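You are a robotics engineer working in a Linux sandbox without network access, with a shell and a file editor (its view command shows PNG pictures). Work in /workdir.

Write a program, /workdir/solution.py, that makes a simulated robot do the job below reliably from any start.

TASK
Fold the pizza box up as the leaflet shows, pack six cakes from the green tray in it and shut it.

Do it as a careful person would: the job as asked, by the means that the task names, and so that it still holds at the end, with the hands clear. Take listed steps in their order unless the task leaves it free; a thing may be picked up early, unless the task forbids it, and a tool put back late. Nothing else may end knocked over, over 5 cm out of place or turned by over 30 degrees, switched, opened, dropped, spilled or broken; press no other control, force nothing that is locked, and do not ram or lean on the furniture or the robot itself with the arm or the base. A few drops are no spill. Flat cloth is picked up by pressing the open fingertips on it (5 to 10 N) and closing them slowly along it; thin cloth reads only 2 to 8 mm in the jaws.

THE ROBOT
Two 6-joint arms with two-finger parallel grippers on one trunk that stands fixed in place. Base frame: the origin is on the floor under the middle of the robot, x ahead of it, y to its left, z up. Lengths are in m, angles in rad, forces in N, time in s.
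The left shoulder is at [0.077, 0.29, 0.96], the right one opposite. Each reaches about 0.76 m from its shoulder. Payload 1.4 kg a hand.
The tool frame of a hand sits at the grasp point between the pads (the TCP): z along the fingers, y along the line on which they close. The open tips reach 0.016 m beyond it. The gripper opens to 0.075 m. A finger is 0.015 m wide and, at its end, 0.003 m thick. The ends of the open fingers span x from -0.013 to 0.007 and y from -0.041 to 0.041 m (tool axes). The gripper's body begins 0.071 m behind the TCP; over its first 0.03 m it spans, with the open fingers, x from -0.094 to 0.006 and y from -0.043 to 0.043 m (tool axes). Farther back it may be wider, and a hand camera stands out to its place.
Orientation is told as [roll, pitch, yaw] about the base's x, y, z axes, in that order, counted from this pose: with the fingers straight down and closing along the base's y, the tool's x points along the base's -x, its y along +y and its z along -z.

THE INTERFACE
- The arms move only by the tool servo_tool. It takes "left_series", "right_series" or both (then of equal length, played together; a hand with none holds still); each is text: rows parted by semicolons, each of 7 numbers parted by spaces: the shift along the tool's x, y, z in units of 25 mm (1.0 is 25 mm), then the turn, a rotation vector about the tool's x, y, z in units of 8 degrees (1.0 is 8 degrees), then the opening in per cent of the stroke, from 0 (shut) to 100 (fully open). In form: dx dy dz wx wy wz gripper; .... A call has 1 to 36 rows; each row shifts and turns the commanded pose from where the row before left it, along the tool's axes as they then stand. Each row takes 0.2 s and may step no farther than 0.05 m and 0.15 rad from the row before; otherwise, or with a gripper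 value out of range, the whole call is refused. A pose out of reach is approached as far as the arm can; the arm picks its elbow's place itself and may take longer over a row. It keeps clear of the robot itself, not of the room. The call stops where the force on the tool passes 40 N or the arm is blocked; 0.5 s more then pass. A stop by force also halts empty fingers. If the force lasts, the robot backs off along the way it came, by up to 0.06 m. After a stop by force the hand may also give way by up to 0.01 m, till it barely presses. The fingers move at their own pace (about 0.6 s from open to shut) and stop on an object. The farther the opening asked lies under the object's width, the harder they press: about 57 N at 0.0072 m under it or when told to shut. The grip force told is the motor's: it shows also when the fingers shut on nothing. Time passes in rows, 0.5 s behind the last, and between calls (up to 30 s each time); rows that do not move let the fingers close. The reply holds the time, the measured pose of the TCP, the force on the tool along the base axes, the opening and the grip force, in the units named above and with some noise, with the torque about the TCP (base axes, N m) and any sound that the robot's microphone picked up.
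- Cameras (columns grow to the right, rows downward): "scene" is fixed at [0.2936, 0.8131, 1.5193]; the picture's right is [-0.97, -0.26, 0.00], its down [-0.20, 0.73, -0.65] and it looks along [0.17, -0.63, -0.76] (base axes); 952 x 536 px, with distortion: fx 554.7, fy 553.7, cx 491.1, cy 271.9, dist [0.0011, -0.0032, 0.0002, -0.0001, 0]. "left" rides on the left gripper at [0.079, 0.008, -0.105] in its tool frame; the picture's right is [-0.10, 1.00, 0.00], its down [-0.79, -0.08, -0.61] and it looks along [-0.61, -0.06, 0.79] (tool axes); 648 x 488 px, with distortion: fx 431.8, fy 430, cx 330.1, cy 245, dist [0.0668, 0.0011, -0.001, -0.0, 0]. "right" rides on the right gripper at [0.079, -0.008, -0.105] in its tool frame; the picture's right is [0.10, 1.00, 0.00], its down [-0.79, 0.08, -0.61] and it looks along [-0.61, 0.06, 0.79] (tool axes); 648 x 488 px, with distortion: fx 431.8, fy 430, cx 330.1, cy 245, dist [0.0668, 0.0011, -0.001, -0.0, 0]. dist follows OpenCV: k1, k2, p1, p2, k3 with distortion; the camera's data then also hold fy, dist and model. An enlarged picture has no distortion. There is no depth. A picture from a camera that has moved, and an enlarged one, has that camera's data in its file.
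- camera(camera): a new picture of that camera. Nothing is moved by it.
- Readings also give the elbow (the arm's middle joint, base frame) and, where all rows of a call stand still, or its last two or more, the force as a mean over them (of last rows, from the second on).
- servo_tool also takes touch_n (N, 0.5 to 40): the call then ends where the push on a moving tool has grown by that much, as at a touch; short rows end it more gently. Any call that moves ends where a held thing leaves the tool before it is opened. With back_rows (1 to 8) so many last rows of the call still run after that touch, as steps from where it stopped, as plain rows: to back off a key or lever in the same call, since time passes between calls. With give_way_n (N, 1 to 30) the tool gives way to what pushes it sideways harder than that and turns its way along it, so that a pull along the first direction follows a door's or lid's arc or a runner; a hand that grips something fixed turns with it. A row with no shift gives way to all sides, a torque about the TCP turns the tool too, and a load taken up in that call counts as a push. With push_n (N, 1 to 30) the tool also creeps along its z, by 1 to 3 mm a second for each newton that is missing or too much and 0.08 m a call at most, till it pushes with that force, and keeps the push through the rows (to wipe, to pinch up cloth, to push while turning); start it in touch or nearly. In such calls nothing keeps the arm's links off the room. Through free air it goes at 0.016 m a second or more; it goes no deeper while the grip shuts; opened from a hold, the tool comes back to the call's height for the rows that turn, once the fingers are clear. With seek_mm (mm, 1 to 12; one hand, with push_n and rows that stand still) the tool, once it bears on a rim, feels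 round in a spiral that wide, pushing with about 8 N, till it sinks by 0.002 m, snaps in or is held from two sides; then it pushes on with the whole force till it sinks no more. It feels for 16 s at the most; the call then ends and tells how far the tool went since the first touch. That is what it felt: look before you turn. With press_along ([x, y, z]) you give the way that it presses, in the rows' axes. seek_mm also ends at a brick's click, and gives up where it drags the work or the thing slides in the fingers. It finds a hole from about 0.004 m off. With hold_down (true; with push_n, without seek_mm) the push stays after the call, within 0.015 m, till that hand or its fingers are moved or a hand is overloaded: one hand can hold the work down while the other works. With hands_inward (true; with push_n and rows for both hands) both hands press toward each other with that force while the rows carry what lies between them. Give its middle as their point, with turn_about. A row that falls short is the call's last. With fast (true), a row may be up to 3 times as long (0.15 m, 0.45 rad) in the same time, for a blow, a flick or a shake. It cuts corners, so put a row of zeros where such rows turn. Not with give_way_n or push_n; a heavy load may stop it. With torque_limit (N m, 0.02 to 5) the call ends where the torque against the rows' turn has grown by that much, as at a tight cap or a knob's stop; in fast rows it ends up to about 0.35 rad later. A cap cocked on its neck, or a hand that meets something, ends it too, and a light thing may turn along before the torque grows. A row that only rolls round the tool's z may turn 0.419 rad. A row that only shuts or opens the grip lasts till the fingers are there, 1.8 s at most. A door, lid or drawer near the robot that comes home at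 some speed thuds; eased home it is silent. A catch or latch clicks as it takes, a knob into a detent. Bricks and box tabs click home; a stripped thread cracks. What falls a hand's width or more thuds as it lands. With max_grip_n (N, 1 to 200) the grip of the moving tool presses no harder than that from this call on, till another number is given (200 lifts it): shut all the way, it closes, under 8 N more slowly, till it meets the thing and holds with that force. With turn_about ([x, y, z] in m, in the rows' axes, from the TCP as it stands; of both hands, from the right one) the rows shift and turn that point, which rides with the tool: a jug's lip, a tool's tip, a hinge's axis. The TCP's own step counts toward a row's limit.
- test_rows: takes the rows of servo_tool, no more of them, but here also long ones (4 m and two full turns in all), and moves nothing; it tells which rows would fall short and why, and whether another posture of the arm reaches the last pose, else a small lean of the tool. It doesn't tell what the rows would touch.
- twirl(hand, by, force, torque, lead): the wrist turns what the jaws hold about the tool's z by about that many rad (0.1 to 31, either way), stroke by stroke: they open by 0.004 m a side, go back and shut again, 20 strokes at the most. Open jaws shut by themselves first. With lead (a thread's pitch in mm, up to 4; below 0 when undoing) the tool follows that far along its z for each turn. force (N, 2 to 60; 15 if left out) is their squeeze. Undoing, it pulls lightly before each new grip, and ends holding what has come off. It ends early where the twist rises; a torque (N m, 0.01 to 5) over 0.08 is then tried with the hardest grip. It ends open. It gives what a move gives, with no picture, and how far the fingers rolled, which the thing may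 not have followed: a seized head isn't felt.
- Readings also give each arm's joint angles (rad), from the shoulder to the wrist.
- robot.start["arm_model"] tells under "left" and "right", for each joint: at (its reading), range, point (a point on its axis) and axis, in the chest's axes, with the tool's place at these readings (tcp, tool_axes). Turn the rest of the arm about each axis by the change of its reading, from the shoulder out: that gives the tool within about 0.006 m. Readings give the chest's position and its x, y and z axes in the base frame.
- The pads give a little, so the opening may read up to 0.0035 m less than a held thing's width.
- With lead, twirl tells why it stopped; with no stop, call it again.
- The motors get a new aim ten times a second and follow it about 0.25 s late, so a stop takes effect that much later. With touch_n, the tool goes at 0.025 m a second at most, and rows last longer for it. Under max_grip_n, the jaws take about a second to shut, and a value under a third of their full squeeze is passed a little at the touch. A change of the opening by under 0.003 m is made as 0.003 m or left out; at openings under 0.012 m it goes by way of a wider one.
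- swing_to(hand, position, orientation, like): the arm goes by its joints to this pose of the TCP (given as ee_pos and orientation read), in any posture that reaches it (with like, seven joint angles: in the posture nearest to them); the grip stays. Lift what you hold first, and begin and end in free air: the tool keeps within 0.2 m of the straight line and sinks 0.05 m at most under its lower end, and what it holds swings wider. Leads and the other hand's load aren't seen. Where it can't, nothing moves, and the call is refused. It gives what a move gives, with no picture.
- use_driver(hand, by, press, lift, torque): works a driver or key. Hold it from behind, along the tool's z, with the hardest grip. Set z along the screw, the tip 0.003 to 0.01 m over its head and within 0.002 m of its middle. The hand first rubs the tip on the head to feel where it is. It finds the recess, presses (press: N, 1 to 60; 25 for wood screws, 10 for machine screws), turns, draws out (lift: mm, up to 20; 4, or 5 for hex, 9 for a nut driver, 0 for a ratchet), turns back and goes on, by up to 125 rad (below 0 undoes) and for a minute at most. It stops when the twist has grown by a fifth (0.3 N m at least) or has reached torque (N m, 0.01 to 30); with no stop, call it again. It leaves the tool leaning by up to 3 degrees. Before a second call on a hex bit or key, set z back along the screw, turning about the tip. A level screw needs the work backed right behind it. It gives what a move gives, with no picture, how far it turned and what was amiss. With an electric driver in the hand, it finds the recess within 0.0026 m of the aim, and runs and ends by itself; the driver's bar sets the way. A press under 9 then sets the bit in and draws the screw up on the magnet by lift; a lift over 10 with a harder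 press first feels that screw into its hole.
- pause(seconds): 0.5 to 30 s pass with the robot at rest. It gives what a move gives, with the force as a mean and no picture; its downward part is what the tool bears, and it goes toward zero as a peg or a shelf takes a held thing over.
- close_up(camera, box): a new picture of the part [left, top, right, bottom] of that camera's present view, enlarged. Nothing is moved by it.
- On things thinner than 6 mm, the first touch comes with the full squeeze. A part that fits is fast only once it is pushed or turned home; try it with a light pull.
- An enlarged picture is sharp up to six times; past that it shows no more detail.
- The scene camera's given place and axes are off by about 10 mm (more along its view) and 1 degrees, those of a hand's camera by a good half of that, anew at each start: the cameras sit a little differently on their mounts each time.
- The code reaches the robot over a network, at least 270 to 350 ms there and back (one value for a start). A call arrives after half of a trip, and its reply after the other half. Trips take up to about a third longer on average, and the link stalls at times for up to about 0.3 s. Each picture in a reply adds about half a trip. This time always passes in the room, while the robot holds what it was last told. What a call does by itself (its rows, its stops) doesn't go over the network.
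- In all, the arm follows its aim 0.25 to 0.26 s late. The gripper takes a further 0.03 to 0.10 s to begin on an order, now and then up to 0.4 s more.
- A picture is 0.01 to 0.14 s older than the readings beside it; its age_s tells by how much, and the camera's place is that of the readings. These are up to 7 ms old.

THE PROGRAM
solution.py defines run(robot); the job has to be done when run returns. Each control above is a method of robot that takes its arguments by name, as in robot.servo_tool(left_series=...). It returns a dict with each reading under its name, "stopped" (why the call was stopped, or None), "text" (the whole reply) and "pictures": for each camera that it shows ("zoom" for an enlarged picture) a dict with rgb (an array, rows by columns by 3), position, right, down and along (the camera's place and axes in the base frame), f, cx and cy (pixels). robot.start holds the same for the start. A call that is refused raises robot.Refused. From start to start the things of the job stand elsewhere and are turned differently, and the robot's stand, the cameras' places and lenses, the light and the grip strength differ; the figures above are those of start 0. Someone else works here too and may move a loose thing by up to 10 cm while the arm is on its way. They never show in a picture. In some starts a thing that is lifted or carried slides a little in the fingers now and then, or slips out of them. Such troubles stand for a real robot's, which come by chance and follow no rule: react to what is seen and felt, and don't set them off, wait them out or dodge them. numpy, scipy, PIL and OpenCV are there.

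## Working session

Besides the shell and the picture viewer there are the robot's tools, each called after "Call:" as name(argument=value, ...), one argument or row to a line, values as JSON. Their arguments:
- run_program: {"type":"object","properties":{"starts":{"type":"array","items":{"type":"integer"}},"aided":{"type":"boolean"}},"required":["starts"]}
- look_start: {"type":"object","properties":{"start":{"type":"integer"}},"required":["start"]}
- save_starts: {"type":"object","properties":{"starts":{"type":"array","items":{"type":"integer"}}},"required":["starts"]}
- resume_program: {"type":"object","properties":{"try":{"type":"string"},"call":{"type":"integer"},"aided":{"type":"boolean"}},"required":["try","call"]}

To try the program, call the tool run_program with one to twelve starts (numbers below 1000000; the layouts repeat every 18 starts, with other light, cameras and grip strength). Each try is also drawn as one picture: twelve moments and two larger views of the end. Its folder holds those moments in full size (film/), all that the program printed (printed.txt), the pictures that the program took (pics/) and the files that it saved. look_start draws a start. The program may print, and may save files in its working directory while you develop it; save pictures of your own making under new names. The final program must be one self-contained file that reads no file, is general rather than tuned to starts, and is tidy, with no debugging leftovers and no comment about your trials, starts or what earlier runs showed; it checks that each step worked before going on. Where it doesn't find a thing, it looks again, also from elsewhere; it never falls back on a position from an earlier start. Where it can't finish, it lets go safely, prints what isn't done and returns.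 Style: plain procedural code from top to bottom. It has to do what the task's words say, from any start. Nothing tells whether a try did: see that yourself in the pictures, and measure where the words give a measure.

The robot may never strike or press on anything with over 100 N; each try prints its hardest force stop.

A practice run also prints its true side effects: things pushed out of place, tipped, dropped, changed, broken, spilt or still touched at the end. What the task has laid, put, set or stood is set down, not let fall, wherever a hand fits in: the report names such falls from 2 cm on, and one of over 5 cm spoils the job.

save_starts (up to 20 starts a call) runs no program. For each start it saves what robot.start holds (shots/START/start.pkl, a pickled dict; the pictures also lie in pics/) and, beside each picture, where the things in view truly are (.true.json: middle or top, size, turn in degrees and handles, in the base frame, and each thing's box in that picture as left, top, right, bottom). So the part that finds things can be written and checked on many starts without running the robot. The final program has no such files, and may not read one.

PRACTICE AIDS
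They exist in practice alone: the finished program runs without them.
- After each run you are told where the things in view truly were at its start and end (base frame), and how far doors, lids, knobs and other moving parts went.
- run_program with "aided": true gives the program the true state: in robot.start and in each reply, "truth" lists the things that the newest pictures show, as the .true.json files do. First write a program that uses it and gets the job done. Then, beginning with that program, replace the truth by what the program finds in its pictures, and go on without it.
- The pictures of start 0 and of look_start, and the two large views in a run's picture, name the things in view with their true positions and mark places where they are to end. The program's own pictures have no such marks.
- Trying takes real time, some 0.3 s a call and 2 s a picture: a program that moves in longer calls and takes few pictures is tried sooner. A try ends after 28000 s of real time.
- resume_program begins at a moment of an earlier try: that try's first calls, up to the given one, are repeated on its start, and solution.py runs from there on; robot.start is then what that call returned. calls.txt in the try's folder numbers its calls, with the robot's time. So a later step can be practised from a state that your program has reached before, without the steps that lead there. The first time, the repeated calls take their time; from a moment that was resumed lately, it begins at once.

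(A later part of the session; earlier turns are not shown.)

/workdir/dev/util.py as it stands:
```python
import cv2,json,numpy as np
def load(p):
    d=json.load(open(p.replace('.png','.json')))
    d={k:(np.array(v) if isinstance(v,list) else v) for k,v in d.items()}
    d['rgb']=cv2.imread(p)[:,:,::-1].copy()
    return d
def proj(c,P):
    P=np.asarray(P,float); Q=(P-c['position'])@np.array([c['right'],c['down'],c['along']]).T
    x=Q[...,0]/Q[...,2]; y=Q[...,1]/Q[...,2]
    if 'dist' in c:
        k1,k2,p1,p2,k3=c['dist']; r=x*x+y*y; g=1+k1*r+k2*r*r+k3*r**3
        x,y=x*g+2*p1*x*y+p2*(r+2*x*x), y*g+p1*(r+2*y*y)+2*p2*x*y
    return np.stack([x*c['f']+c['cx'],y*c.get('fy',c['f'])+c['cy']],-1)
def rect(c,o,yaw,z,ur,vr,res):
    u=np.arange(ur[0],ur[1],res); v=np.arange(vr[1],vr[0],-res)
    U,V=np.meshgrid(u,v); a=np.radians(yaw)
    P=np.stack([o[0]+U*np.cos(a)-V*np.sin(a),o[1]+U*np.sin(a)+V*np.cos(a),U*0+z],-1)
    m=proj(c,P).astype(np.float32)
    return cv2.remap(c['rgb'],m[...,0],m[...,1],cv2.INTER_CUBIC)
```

View /tmp/a.png

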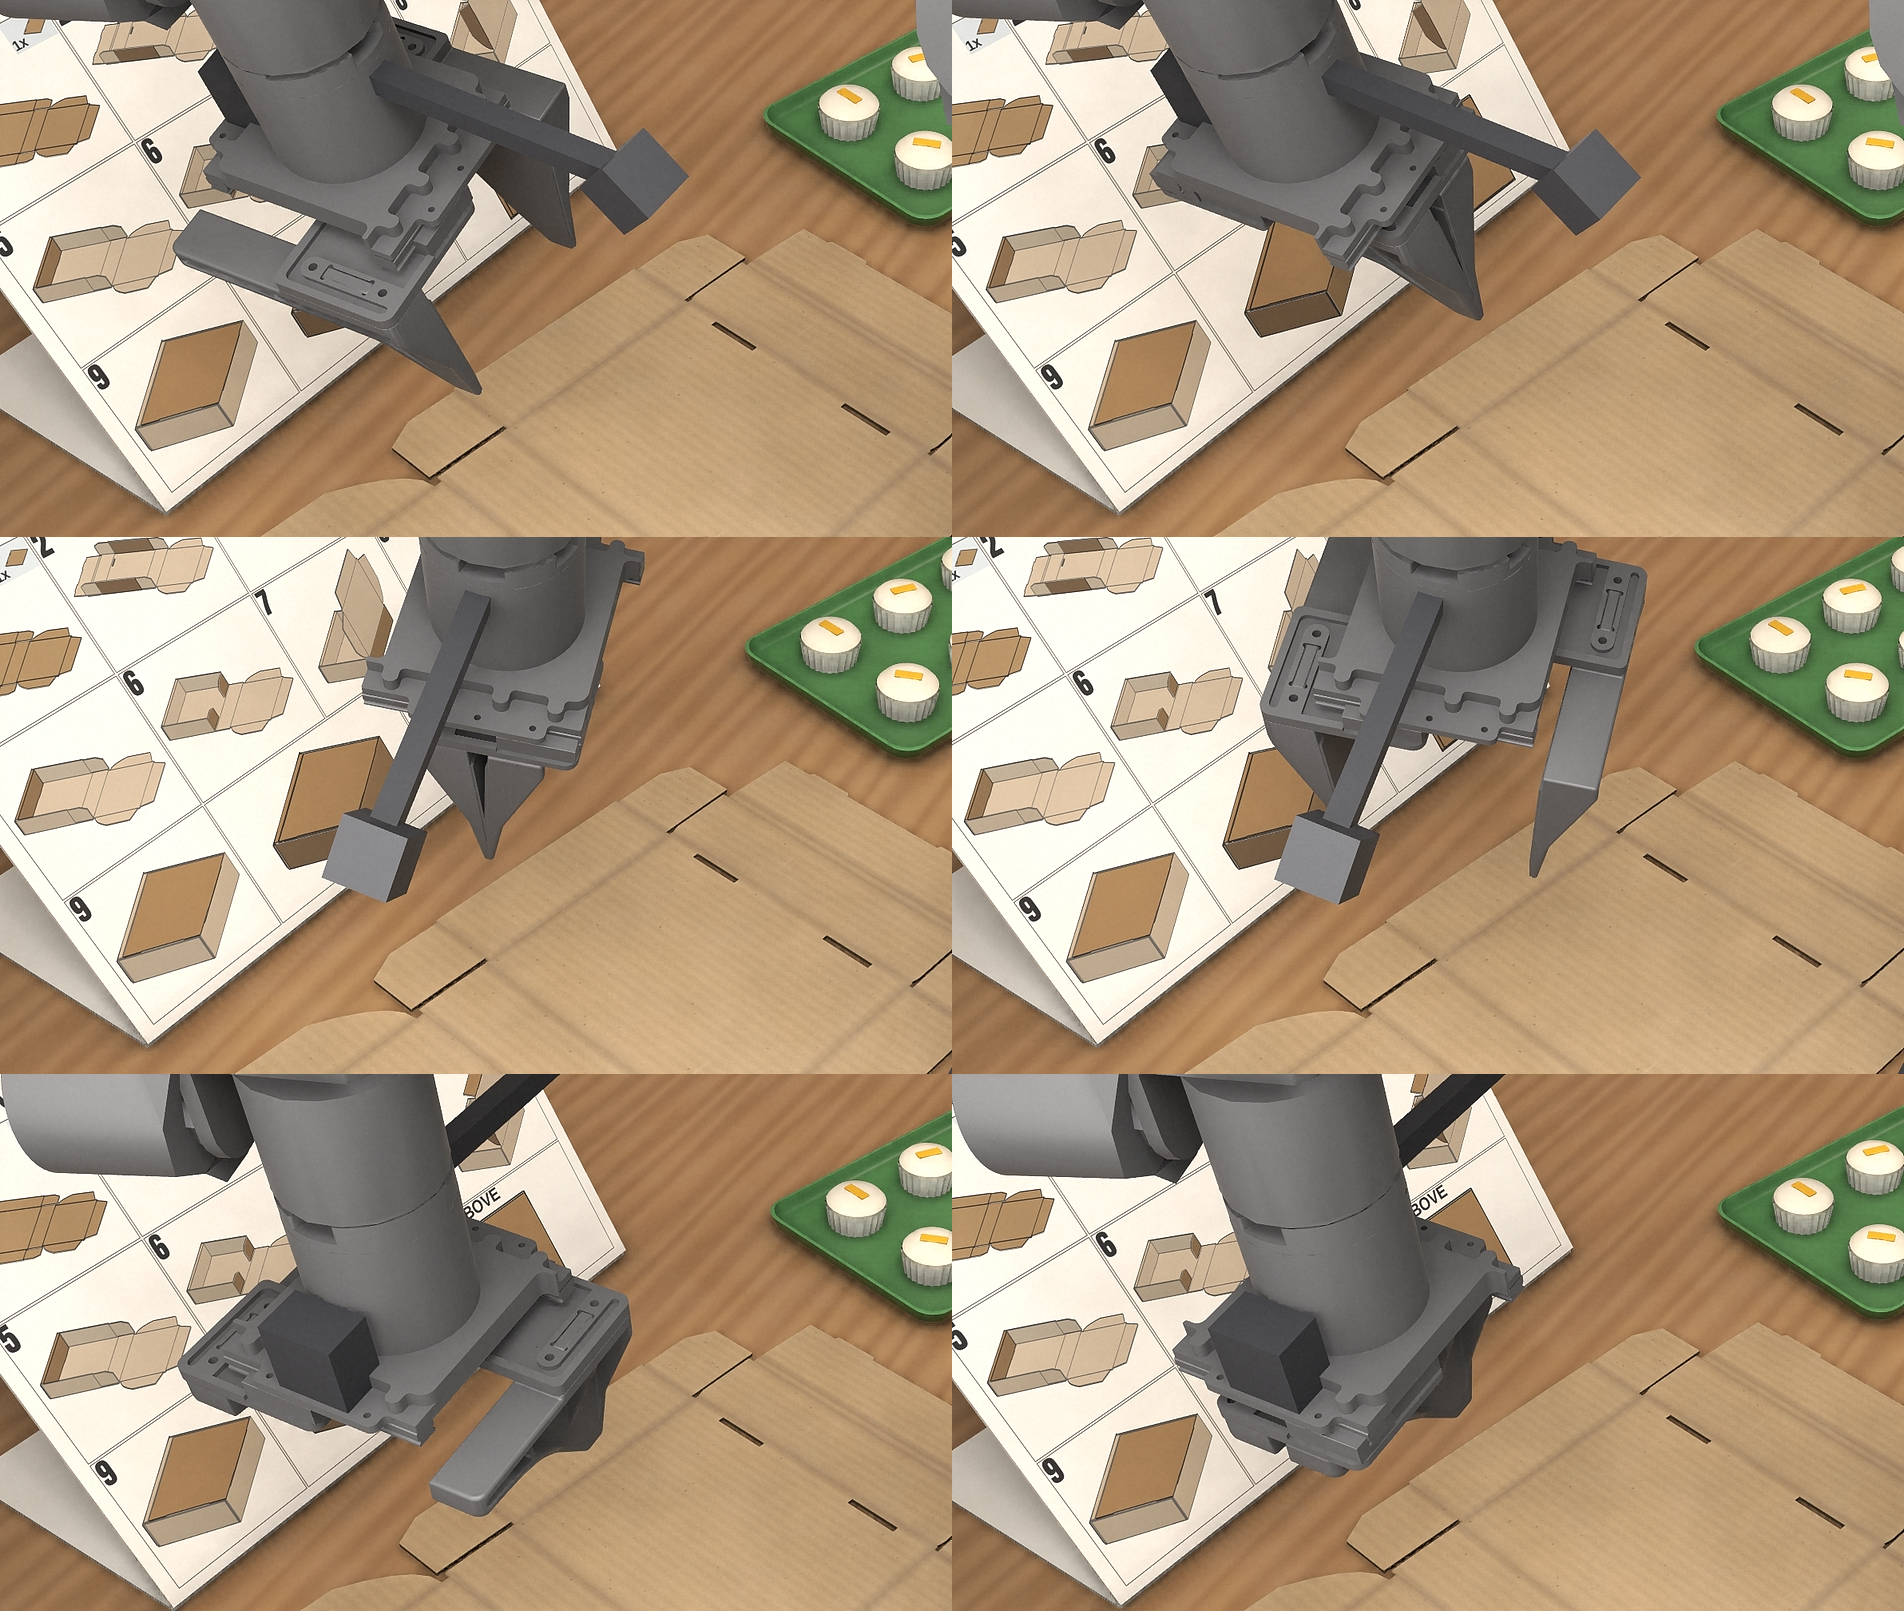

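```bash
cd /workdir/runs/003_start13/pics; python3 -c "
import cv2,numpy as np,glob
I=[cv2.imread(f) for f in ['000_left.png','022_left.png','035_left.png','052_left.png']]
z=cv2.imread('051_zoom.png')
top=np.vstack([np.hstack(I[0:2]),np.hstack(I[2:4])])
z=cv2.copyMakeBorder(z,0,0,0,top.shape[1]-z.shape[1],0)
cv2.imwrite('/tmp/a.png',np.vstack([top,z]))"; cat ../calls.txt | head -20
```

```text
1 2.7 s servo_tool
2 4.0 s servo_tool
3 5.3 s servo_tool
4 6.5 s servo_tool
5 8.4 s servo_tool
6 10.3 s servo_tool
7 12.3 s servo_tool
8 14.2 s servo_tool
9 16.0 s servo_tool
10 17.9 s servo_tool
11 19.8 s servo_tool
12 21.6 s servo_tool
13 23.5 s servo_tool
14 23.9 s close_up
15 26.5 s servo_tool
16 26.9 s close_up
17 27.4 s camera
18 31.5 s servo_tool
19 31.8 s close_up
20 34.3 s servo_tool
```

View /tmp/a.png

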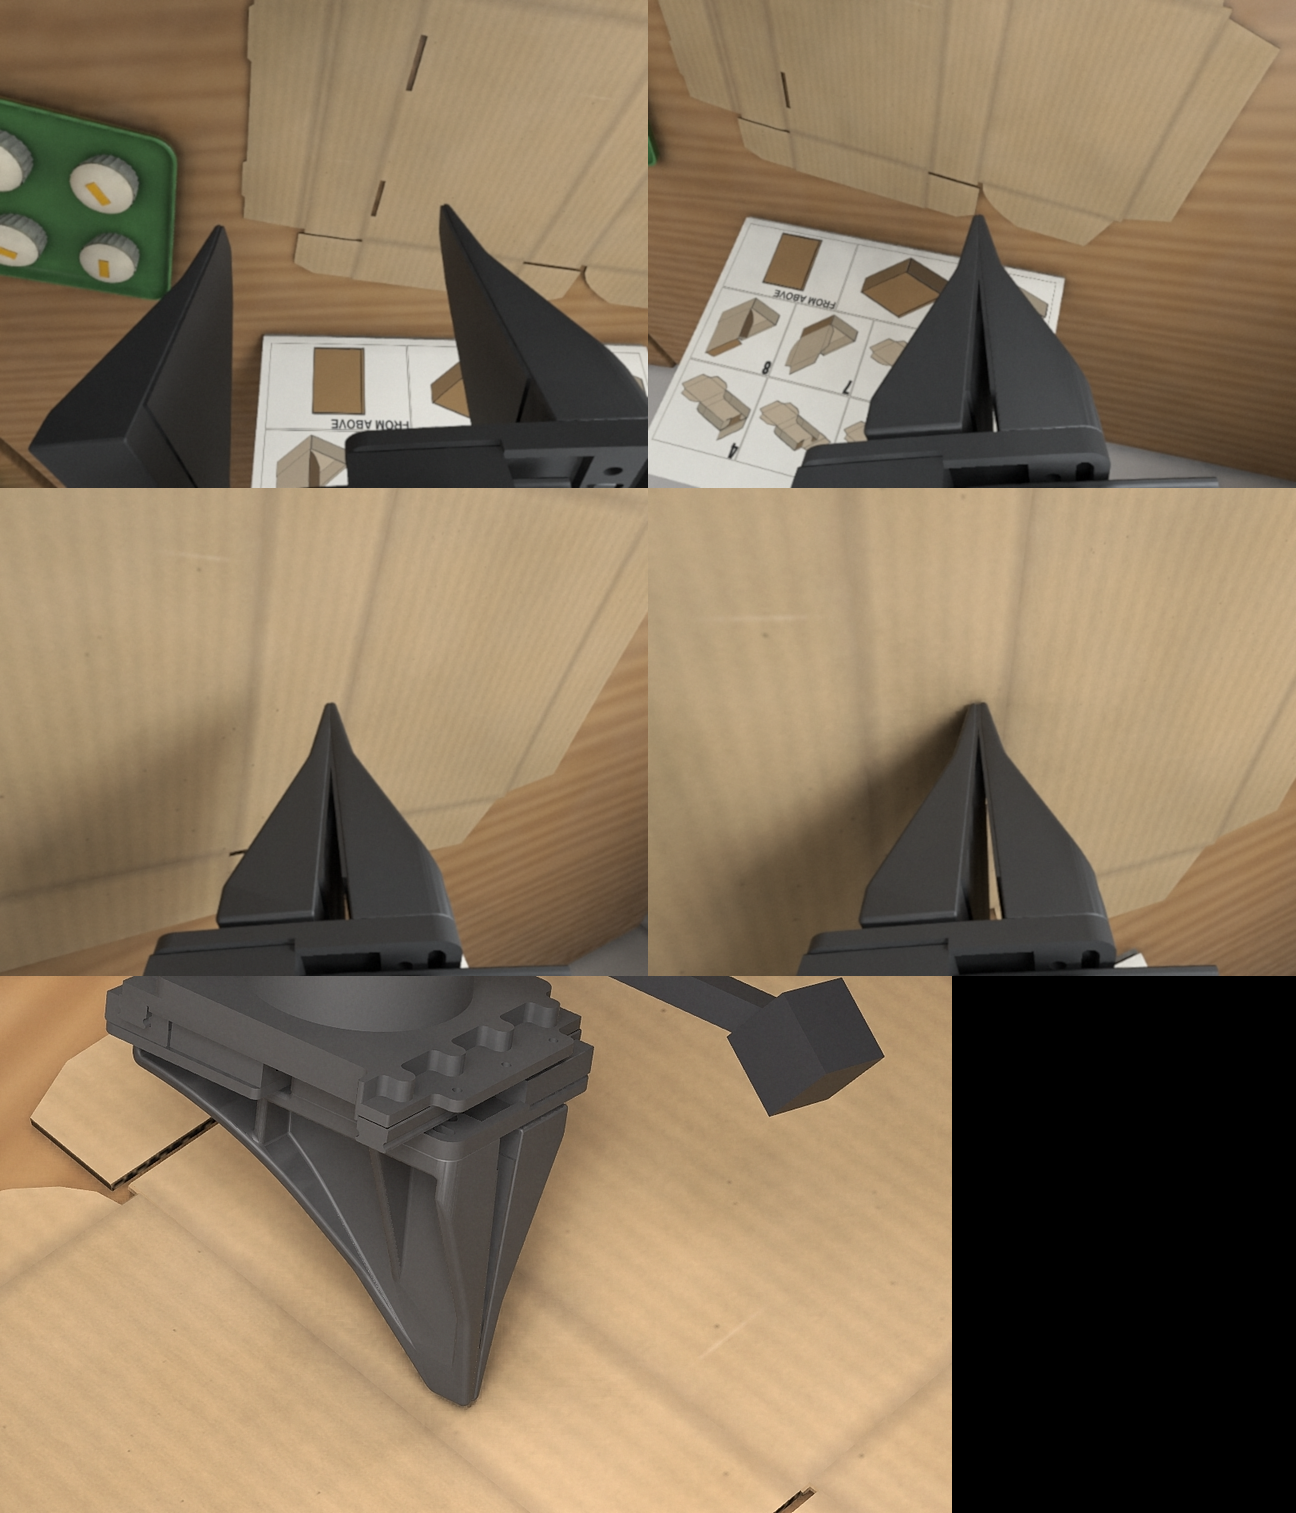

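```bash
cd /workdir; cat > dev/kin.py <<'E'
import numpy as np, cv2
from scipy.spatial.transform import Rotation as Ro
DOWN = np.diag([-1.0, 1.0, -1.0])
SIDE = {'left': 1.0, 'right': -1.0}
def rot(axis, deg):
    axis = np.asarray(axis, float)
    return Ro.from_rotvec(axis / np.linalg.norm(axis) * np.radians(deg)).as_matrix()
def unit(v):
    v = np.asarray(v, float)
    return v / np.linalg.norm(v)
def joints(hand, p, R):
    """Joint angles and the least margin (rad) to a joint's limit; negative when out of reach."""
    w = p + R @ np.array([-0.0441, 0.0, -0.1665]) - np.array([0.06, 0.3 * SIDE[hand], 0.96])
    az = np.arctan2(w[1], w[0])
    out = np.array([np.cos(az), np.sin(az), 0.0])
    lat = np.array([-np.sin(az), np.cos(az), 0.0])
    z = R[:, 2]
    phi = np.arctan2(z @ out, z[2]) % (2 * np.pi)
    swing = np.arcsin(np.clip(z @ lat, -1, 1))
    a5 = np.array([0, 0, np.sin(phi)]) - np.cos(phi) * out
    roll = np.arctan2(a5 @ R[:, 1], -a5 @ R[:, 0])
    r = w @ out - 0.02 - 0.074 * np.sin(phi)
    h = w[2] - 0.074 * np.cos(phi)
    d = np.hypot(r, h)
    l1, l2 = 0.264, 0.2522
    bend = np.arccos(np.clip((d * d - l1 * l1 - l2 * l2) / (2 * l1 * l2), -1, 1))
    q2 = np.arctan2(r, h) - np.arctan2(l2 * np.sin(bend), l1 + l2 * np.cos(bend))
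    q3 = bend + 0.2405
    q4 = phi - q2 - q3
    margin = min(2.059 - q2, q2 + 1.535, 3.054 - q3, 1.535 - abs(q4), 1.535 - abs(swing), 2.059 - abs(roll), (l1 + l2 - d) * 8)
    return np.array([az, q2, q3, q4, swing, roll]), margin
E
python3 -c "
import sys; sys.path.insert(0,'dev')
from kin import *
import pickle
for i in [0,3,15]:
  s=pickle.load(open(f'shots/{i}/start.pkl','rb'))
  for h in ['left','right']:
    p=np.array(s[h+'_ee_pos']);R=Ro.from_euler('xyz',s[h+'_orientation']).as_matrix()@DOWN
    q,m=joints(h,p,R); print(np.round(q,3),round(m,2),s[h+'_joint angles'])
"
python3 -c "
import sys; sys.path.insert(0,'dev')
from util import *
import pickle
ims=[]
for i in [0,1,2,3,4,5,6,7,9,10,11,12,13,14,15,17,8,16]:
    s=pickle.load(open(f'shots/{i}/start.pkl','rb'))
    im=rect(s['pictures']['scene'],[0,0],-90,0.74,(-.8,.6),(0,1.1),0.003)[:,:,::-1].copy()
    im=(255*(im/255.)**0.6).astype(np.uint8)
    for x in np.arange(0,1.1,.1): cv2.line(im,(0,int((1.1-x)/.003)),(8,int((1.1-x)/.003)),(0,0,255))
    for y in [-.3,.3]: cv2.circle(im,(int((.8-y)/.003),int((1.1-.06)/.003)),4,(0,0,255),-1)
    cv2.putText(im,str(i),(10,30),0,1,(0,0,255),2); ims.append(im)
ims+= [ims[0]*0]*2
cv2.imwrite('/tmp/a.png',np.vstack([np.hstack(ims[r*4:r*4+4]) for r in range(5)]))
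"
```

```text
[-0.517  0.232  1.515  1.381 -0.01  -0.515] 0.15 [0.517, 0.232, 0.0, 1.515, 1.382, 1.56, 0.517]
[-6.070e-01  9.000e-02  1.648e+00  1.409e+00 -1.000e-03 -6.050e-01] 0.13 [-0.607, 0.087, 0.0, 1.649, 1.407, 1.571, -0.606]
[-7.240e-01  2.010e-01  1.571e+00  1.359e+00  1.000e-03 -7.220e-01] 0.18 [0.724, 0.201, 0.0, 1.571, 1.358, 1.571, 0.723]
[0.278 0.365 1.497 1.269 0.012 0.276] 0.27 [0.279, 0.363, 0.0, 1.499, 1.267, 1.56, 0.276]
[-0.216  0.148  1.773  1.241 -0.004 -0.216] 0.29 [0.216, 0.147, 0.0, 1.775, 1.239, 1.566, 0.216]
[-0.501  0.426  1.409  1.291 -0.013 -0.501] 0.24 [-0.503, 0.424, 0.0, 1.412, 1.29, 1.585, -0.501]
```

View /tmp/a.png

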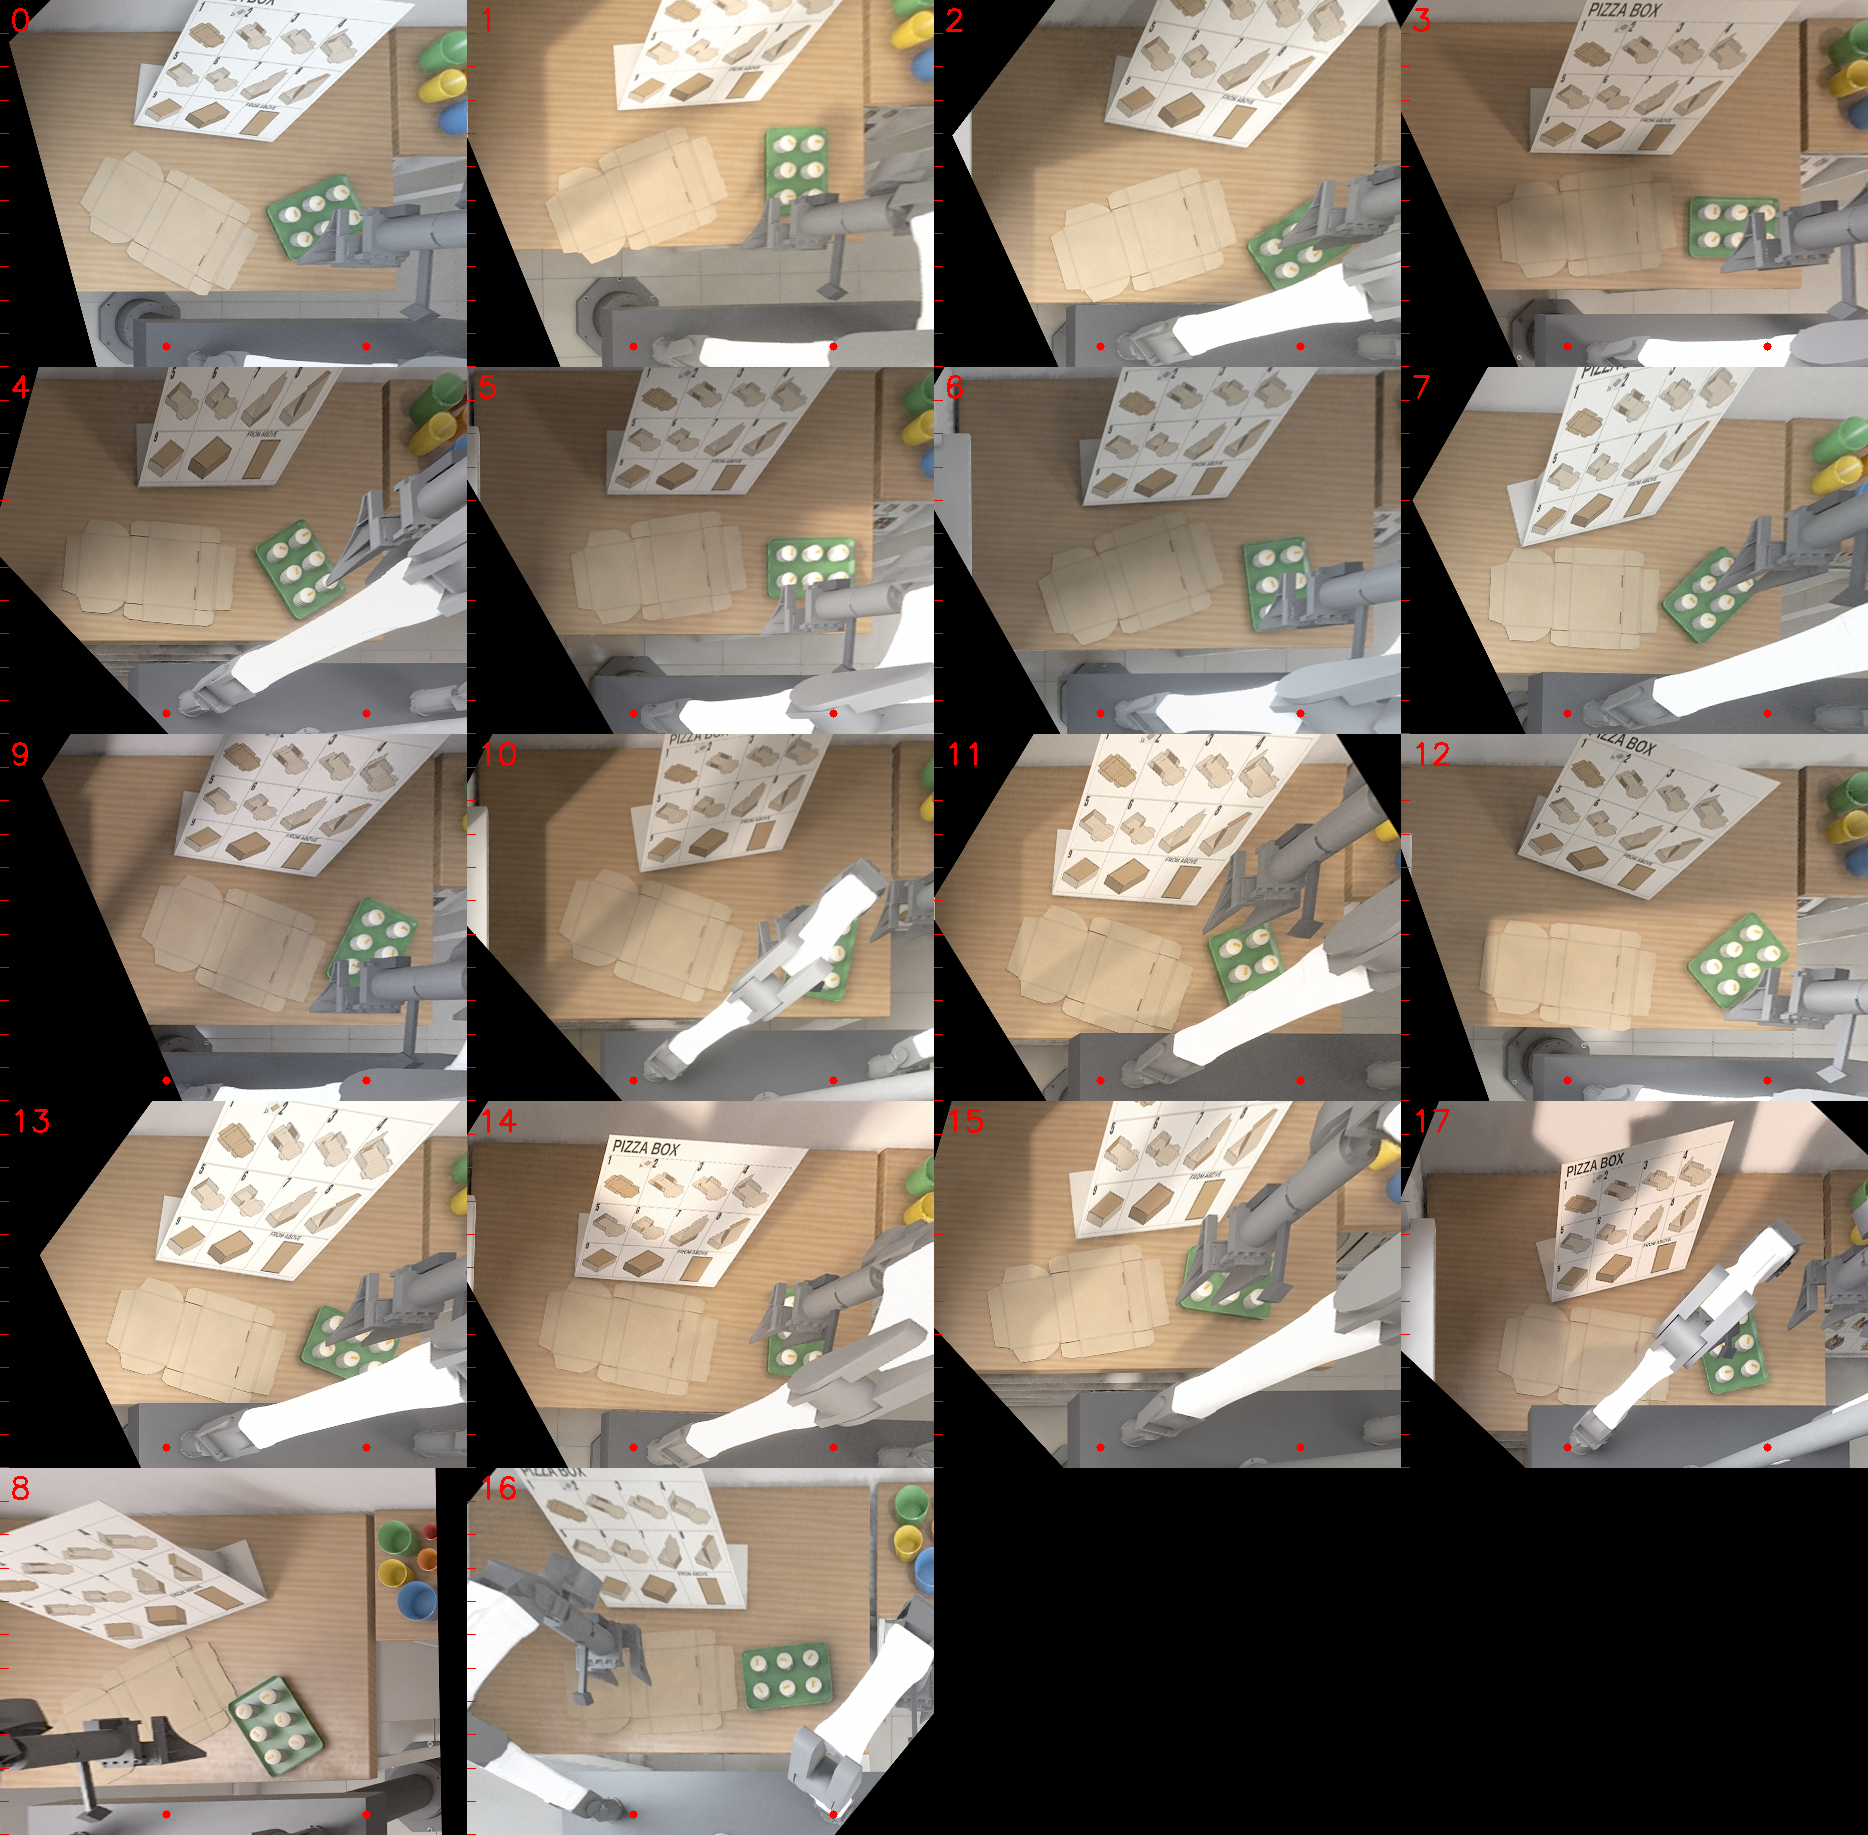

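```bash
cd /workdir; cat > dev/mot.py <<'E'
S = {}
HANDS = ('left', 'right')
def read(hand):
    r = S['reply']
    return np.array(r[hand + '_ee_pos']), Ro.from_euler('xyz', r[hand + '_orientation']).as_matrix() @ DOWN
def begin(robot):
    S['robot'] = robot
    S['reply'] = robot.start
    for h in HANDS:
        S[h] = (*read(h), min(100.0, robot.start[h + '_grip_width'] / 0.00075))
def between(a, b, step=0.03, turn=0.12, least=1):
    w = Ro.from_matrix(a[1].T @ b[1]).as_rotvec()
    n = int(max(least, np.ceil(np.linalg.norm(b[0] - a[0]) / step), np.ceil(np.linalg.norm(w) / turn)))
    return [(a[0] + (b[0] - a[0]) * k / n, a[1] @ Ro.from_rotvec(w * k / n).as_matrix(), a[2] + (b[2] - a[2]) * k / n) for k in range(1, n + 1)]
def through(hand, poses, step=0.03, turn=0.12):
    out, a = [], S[hand]
    for b in poses:
        out += between(a, b, step, turn)
        a = b
    return out
def play(paths, **options):
    n = max(len(p) for p in paths.values())
    paths = {h: list(p) + [p[-1]] * (n - len(p)) for h, p in paths.items()}
    for h, p in paths.items():
        m = [joints(h, a[0], a[1])[1] for a in p]
        if min(m) < 0.02: print('REACH', h, np.round(min(m), 2), np.argmin(m), n, np.round(joints(h, *p[np.argmin(m)][:2])[0], 2))
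    for i in range(0, n, 36):
        series = {}
        for h, path in paths.items():
            rows, a = [], S[h]
            for b in path[i:i + 36]:
                row = [*(a[1].T @ (b[0] - a[0]) / 0.025), *(Ro.from_matrix(a[1].T @ b[1]).as_rotvec(degrees=True) / 8), np.clip(b[2], 0, 100)]
                rows.append(' '.join('%.5f' % x for x in row))
                a = b
            series[h + '_series'] = ';'.join(rows)
            S[h] = a
        r = S['reply'] = S['robot'].servo_tool(**series, **options)
        extra = [l for l in r['text'].split('\n') if not l.startswith(('time', 'left_', 'right_', 'chest', 'left joints', 'right joints'))]
        if extra: print('  >>', extra)
        if r['stopped'] or 'commanded pose' in r['text']:
            for h in paths:
                S[h] = (*read(h), S[h][2])
            return False
    return True
def go(hand, *poses, step=0.03, turn=0.12, **options):
    return play({hand: through(hand, poses, step, turn)}, **options)
E
cat > dev/dbg.py <<'E'
TIP = np.array([0, 0, 0.016])
def truth():
    return {t['name'].replace('pizza box ', ''): t for t in S['reply'].get('truth', []) if t['name'] != 'cake'}
def tbox():
    T = truth(); b = T['pizza box']
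    return np.array([*b['centre'][:2], 0.74]), rot([0, 0, 1], b['yaw'])
def show(tag='', hands=HANDS):
    T = truth(); r = S['reply']; s = '%s t=%.0f' % (tag, r['time'] if 'time' in r else -1)
    if 'pizza box' in T: b = T['pizza box']; s += ' box %s %s tilt %s' % (b['centre'], b['yaw'], b['tilt'])
    ab = lambda n: ''.join(w[0] for w in n.split()).upper()
    s += ' ' + ' '.join('%s=%.0f' % (ab(n), t['now']) for n, t in T.items() if 'now' in t and abs(t['now']) > 0.6)
    for h in hands:
        p, R = read(h); o, B = S['box']
        s += ' | %s tcp %s cmd %s F %s g %.1f' % (h[0], np.round(B.T @ (p - o) * 1000).astype(int), np.round(B.T @ (S[h][0] - o) * 1000).astype(int), np.round(B.T @ r[h + '_wrist_force']).astype(int), r[h + '_grip_width'] * 1000)
    print(s)
def snap(uvz=(0, 0, 0), size=0.15):
    o, B = S['box']; c = S['scene']
    q = o + B @ np.array(uvz) / 1000 - c['position']; d = q @ c['along']
    x = q @ c['right'] / d * c['f'] + c['cx']; y = q @ c['down'] / d * c['f'] + c['cy']; s = size / d * c['f']
    r = S['robot'].close_up(camera='scene', box=[int(max(0, x - s * 1.77)), int(max(0, y - s)), int(min(951, x + s * 1.77)), int(min(535, y + s))])
    if 'truth' in r: S['reply'] = dict(S['reply'], truth=r['truth'])
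def at(uvz, R, g=0, tip=TIP):
    o, B = S['box']
    return (o + B @ np.array(uvz, float) / 1000 - B @ R @ tip, B @ R, g)
def tool(yaw, lean_dir=0, lean=0):
    """Fingers down, turned by yaw; the body leans by `lean` toward the direction lean_dir (box frame, degrees)."""
    a = np.radians(lean_dir)
    return rot([-np.sin(a), np.cos(a), 0], lean) @ rot([0, 0, 1], yaw) @ DOWN
E
cat > dev/mk.sh <<'E'
#!/bin/bash
cd /workdir; cat dev/kin.py dev/mot.py dev/dbg.py dev/$1 > solution.py; python3 -m py_compile solution.py
E
chmod +x dev/mk.sh
cat > dev/sheet.py <<'E'
import cv2,numpy as np,glob,sys
run=sorted(glob.glob('/workdir/runs/%s*'%(sys.argv[1] if sys.argv[1]!='l' else '')))[-1]
pat=sys.argv[2] if len(sys.argv)>2 else 'zoom'
F=[f for f in sorted(glob.glob(run+'/pics/*.png'),key=lambda f:int(f.split('/')[-1].split('_')[0])) if any(p in f.split('/')[-1] for p in pat.split(','))]
if len(sys.argv)>3: F=eval('F['+sys.argv[3]+']') if ':' in sys.argv[3] else [F[int(i)] for i in sys.argv[3].split(',')]
cols=int(sys.argv[4]) if len(sys.argv)>4 else 3
W=int(sys.argv[5]) if len(sys.argv)>5 else 1500//cols
I=[]
for f in F:
    im=cv2.imread(f); im=cv2.resize(im,(W,int(im.shape[0]*W/im.shape[1])),interpolation=cv2.INTER_AREA)
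    cv2.putText(im,f.split('/')[-1][:-4],(5,18),0,.55,(0,0,255),2); I.append(im)
H=max(i.shape[0] for i in I); I=[cv2.copyMakeBorder(i,0,H-i.shape[0],0,0,0) for i in I]
while len(I)%cols: I.append(I[0]*0)
cv2.imwrite('/tmp/a.png',np.vstack([np.hstack(I[k:k+cols]) for k in range(0,len(I),cols)])); print(run,len(F))
E
cat > dev/e1.py <<'E'
def run(robot):
    begin(robot); S['box'] = tbox(); S['scene'] = robot.start['pictures']['scene']
    Rl = tool(0); Rr = tool(70, -90, 15)
    go('left', at((-170, 30, 100), Rl))
    go('right', at((-20, -50, 100), Rr), at((-20, -50, 15), Rr)); show('above')
    go('right', at((-20, -50, -15), Rr), step=0.005); show('hold')
    go('left', at((-170, 30, 15), Rl)); 
    for z in [5, 0, -4, -8]:
        go('left', at((-170, 30, z), Rl), step=0.005); show('down', ['left'])
    robot.camera(camera='left'); snap((-100,0,30))
    go('left', at((-160, 30, -5), Rl), step=0.005); show('in', ['left'])
    go('left', at((-150, 30, -5), Rl), step=0.005); show('in', ['left'])
    go('left', at((-140, 30, -5), Rl), step=0.005); show('in', ['left'])
    robot.camera(camera='left'); snap((-100,0,30))
    for a in range(0, 70, 10):
        t = np.radians(a)
        go('left', at((-101.5 - 40 * np.cos(t), 30, 40 * np.sin(t)), Rl), step=0.005); show('arc', ['left'])
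    robot.camera(camera='left'); snap((-100,0,30))
    go('left', at((-170, 30, 30), Rl), step=0.01); show('back')
    snap((-100,0,30))
E
dev/mk.sh e1.py
```

```text
(no output)
```

Call:
run_program(
  starts=[3],
  aided=true,
)

```text
start 3: the program ran to its end; ended at 31 s after 26 calls; force stops 0; side effects: none; picture: runs/004_start3/film.png
truly, at the start (base frame, m): pizza box middle [0.435, 0.186, 0.741], turned 6.0 degrees; cake middle [0.452, -0.251, 0.758], turned -1.0 degrees; pizza box inside top [0.435, 0.188, 0.743], turned 6.0 degrees; cake middle [0.454, -0.173, 0.758], turned -1.0 degrees; cake middle [0.376, -0.093, 0.758], turned -1.0 degrees; cake middle [0.374, -0.171, 0.758], turned -1.0 degrees; cake middle [0.372, -0.249, 0.758], turned -1.0 degrees; cake middle [0.456, -0.095, 0.758], turned -1.0 degrees; green tray middle [0.414, -0.172, 0.747], turned -1.0 degrees; pizza box left front ear middle [0.32, 0.066, 0.741], turned to -0.0 degrees (shut 90.0, open 0.0); pizza box left side middle [0.308, 0.173, 0.741], turned to 0.0 degrees (shut 90.0, open 0.0); pizza box front wall middle [0.446, 0.08, 0.741], turned to -0.0 degrees (shut 90.0, open 0.0); pizza box wall top middle [0.449, 0.051, 0.741], turned to -0.0 degrees (shut 90.0, open 0.0); pizza box left back ear middle [0.297, 0.279, 0.741], turned to 0.0 degrees (shut 90.0, open 0.0); pizza box inner wall middle [0.452, 0.023, 0.741], turned to -0.0 degrees (shut 90.0, open 0.0); pizza box back wall middle [0.424, 0.293, 0.741], turned to -0.0 degrees (shut 90.0, open 0.0)
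truly, at the end (base frame, m): pizza box middle [0.449, 0.188, 0.742], turned 7.0 degrees; cake middle [0.452, -0.251, 0.758], turned -1.0 degrees; pizza box inside top [0.449, 0.19, 0.743], turned 7.0 degrees; cake middle [0.454, -0.173, 0.758], turned -1.0 degrees; cake middle [0.376, -0.093, 0.758], turned -1.0 degrees; pizza box left side middle [0.323, 0.173, 0.742], turned to -0.0 degrees (shut 90.0, open 0.0); pizza box left back ear middle [0.311, 0.279, 0.742], turned to 0.0 degrees (shut 90.0, open 0.0); pizza box front wall middle [0.462, 0.082, 0.742], turned to 0.0 degrees (shut 90.0, open 0.0); pizza box wall top middle [0.466, 0.053, 0.742], turned to -0.0 degrees (shut 90.0, open 0.0); pizza box left front ear middle [0.336, 0.066, 0.742], turned to 0.0 degrees (shut 90.0, open 0.0); pizza box inner wall middle [0.469, 0.025, 0.742], turned to -0.0 degrees (shut 90.0, open 0.0); pizza box back wall middle [0.437, 0.295, 0.742], turned to -0.0 degrees (shut 90.0, open 0.0); pizza box left lid wing middle [0.308, 0.385, 0.742], turned to 0.0 degrees (shut 90.0, open 0.0); pizza box right front ear middle [0.588, 0.097, 0.742], turned to 0.0 degrees (shut 90.0, open 0.0); pizza box right side middle [0.576, 0.203, 0.742], turned to 0.0 degrees (shut 90.0, open 0.0); pizza box lid middle [0.425, 0.396, 0.742], turned to 0.0 degrees (shut 90.0, open 0.0)
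truly, parts that move: pizza box left front ear turns from 90 (shut) to 0 (open) degrees: -0 at the start, -0 to -0 on the way, 0 at the end; pizza box left side turns from 90 (shut) to 0 (open) degrees: 0 at the start, 0 to 0 on the way, -0 at the end; pizza box front wall turns from 90 (shut) to 0 (open) degrees: -0 at the start, -0 to -0 on the way, 0 at the end; pizza box wall top turns from 90 (shut) to 0 (open) degrees: -0 at the start, -0 to -0 on the way, -0 at the end; pizza box left back ear turns from 90 (shut) to 0 (open) degrees: 0 at the start, 0 to 0 on the way, 0 at the end; pizza box inner wall turns from 90 (shut) to 0 (open) degrees: -0 at the start, -0 to -0 on the way, -0 at the end; pizza box back wall turns from 90 (shut) to 0 (open) degrees: -0 at the start, -0 to -0 on the way, -0 at the end; pizza box left lid wing turns from 90 (shut) to 0 (open) degrees: 0 at the start, 0 to 0 on the way, 0 at the end
[-170   30  116] F [ 0 -1  0] g 0.0 | r tcp [ -34 -114  143] cmd [-20 -54  30] F [-2 -2  1] g 12.7
REACH right -0.19 0 7 [ 0.85  1.48  0.24  1.24  0.19 -0.46]
hold t=7 box [0.435, 0.186, 0.741] 6.0 tilt 0  | l tcp [-170   28  119] cmd [-170   30  116] F [ 1 -1  0] g 0.0 | r tcp [ -40 -118   95] cmd [-20 -54   0] F [4 3 0] g 0.0
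down t=10 box [0.435, 0.186, 0.741] 6.0 tilt 0  | l tcp [-168   29   24] cmd [-170   30   21] F [0 0 0] g 0.0
down t=11 box [0.435, 0.186, 0.741] 6.0 tilt 0  | l tcp [-168   29   19] cmd [-170   30   16] F [ 0 -1  2] g 0.0
down t=12 box [0.435, 0.186, 0.741] 6.0 tilt 0  | l tcp [-168   29   15] cmd [-170   30   12] F [ 1 -1  1] g 0.0
down t=13 box [0.435, 0.186, 0.741] 6.0 tilt 0  | l tcp [-168   29   15] cmd [-170   30    8] F [0 0 6] g 0.0
in t=16 box [0.435, 0.186, 0.741] 6.0 tilt 0  | l tcp [-166   31   15] cmd [-160   30   11] F [-1  0  2] g 0.0
in t=17 box [0.435, 0.186, 0.741] 6.0 tilt 0  | l tcp [-165   31   15] cmd [-150   30   11] F [-4  1  3] g 0.0
in t=19 box [0.441, 0.187, 0.742] 6.0 tilt 0  | l tcp [-152   30   15] cmd [-140   30   11] F [-2  0  1] g 0.0
arc t=21 box [0.441, 0.187, 0.742] 6.0 tilt 0  | l tcp [-152   30   16] cmd [-142   30   16] F [-1 -1  0] g 0.0
  >> ['left hand out of reach, approached as far as the arm can: row 1 (row 1: the arm would meet the other arm; short by 0.004 m and 0.0 rad)']
arc t=22 box [0.441, 0.187, 0.742] 6.0 tilt 0  | l tcp [-151   30   15] cmd [-141   30   23] F [-1  0  0] g 0.0
  >> ['left hand out of reach, approached as far as the arm can: row 1 (row 1: the arm would meet the other arm; short by 0.003 m and 0.0 rad)']
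arc t=23 box [0.441, 0.187, 0.742] 6.0 tilt 0  | l tcp [-151   30   15] cmd [-139   30   30] F [-2 -1  0] g 0.0
arc t=24 box [0.444, 0.188, 0.742] 6.0 tilt 0  | l tcp [-150   31   17] cmd [-136   30   36] F [-1 -1  0] g 0.0
arc t=26 box [0.449, 0.188, 0.742] 7.0 tilt 0  | l tcp [-141   29   21] cmd [-132   30   42] F [-1  0  0] g 0.0
arc t=27 box [0.449, 0.188, 0.742] 7.0 tilt 0  | l tcp [-135   27   24] cmd [-127   30   47] F [ 1  0 -1] g 0.0
arc t=28 box [0.449, 0.188, 0.742] 7.0 tilt 0  | l tcp [-129   27   30] cmd [-121   30   51] F [ 0  0 -1] g 0.0
  >> ['left hand out of reach, approached as far as the arm can: row 2 (row 2: the arm would meet the other arm; short by 0.005 m and 0.0 rad)']
back t=31 box [0.449, 0.188, 0.742] 7.0 tilt 0  | l tcp [-140   30   31] cmd [-170   30   46] F [2 0 0] g 0.0 | r tcp [ -40 -118   96] cmd [-20 -54   0] F [ 3  2 -1] g 0.0
```

```bash
cd /workdir; cat > dev/e2.py <<'E'
def pinch(u_in, z_in, v, lean, gap, side=-1, yaw=-90):
    """inner fingertip at (u_in, v, z_in); outer finger `gap` mm away toward side; body leans inward."""
    R = tool(yaw, 0 if side < 0 else 180, lean)
    s = np.sign((tool(yaw)[:, 1])[0]) * -side
    return at((u_in, v, z_in), R, gap / 0.75, tip=TIP + np.array([0, s * gap / 2000, 0]))
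def run(robot):
    begin(robot); S['box'] = tbox(); S['scene'] = robot.start['pictures']['scene']
    go('right', (np.array([0.25,-0.4,1.0]), S['right'][1], 100))
    U=-86
    go('left', pinch(U, 100, 0, -2, 75), pinch(U, 20, 0, -2, 75))
    for z in [3, -5, -12]:
        go('left', pinch(U, z, 0, -2, 75), step=0.005); show('down', ['left'])
    robot.camera(camera='left'); snap((-100,0,30),0.1)
    for g in [70,65,60,57]:
        go('left', pinch(U, -12, 0, -2, g), step=0.005, max_grip_n=10); show('close', ['left']); print(S['reply']['left_grip_force'])
    robot.camera(camera='left'); snap((-100,0,30),0.1)
    for a,g in [(2,57),(6,57),(10,57),(15,56),(20,54),(25,50),(30,45),(35,38),(40,30),(45,24),(45,18)]:
        go('left', pinch(U, -12, 0, a, g), step=0.005); show('arc %d'%a, ['left']); print(S['reply']['left_grip_force'])
        if a in (10,30,45): robot.camera(camera='left'); snap((-100,0,30),0.1)
    go('left', pinch(U, -12, 0, 45, 45), pinch(U, -12, 0, 45, 70), step=0.005); show('open', ['left'])
    robot.pause(seconds=3); snap((-100,0,30),0.1); show('open', ['left'])
E
dev/mk.sh e2.py
```

```text
(no output)
```

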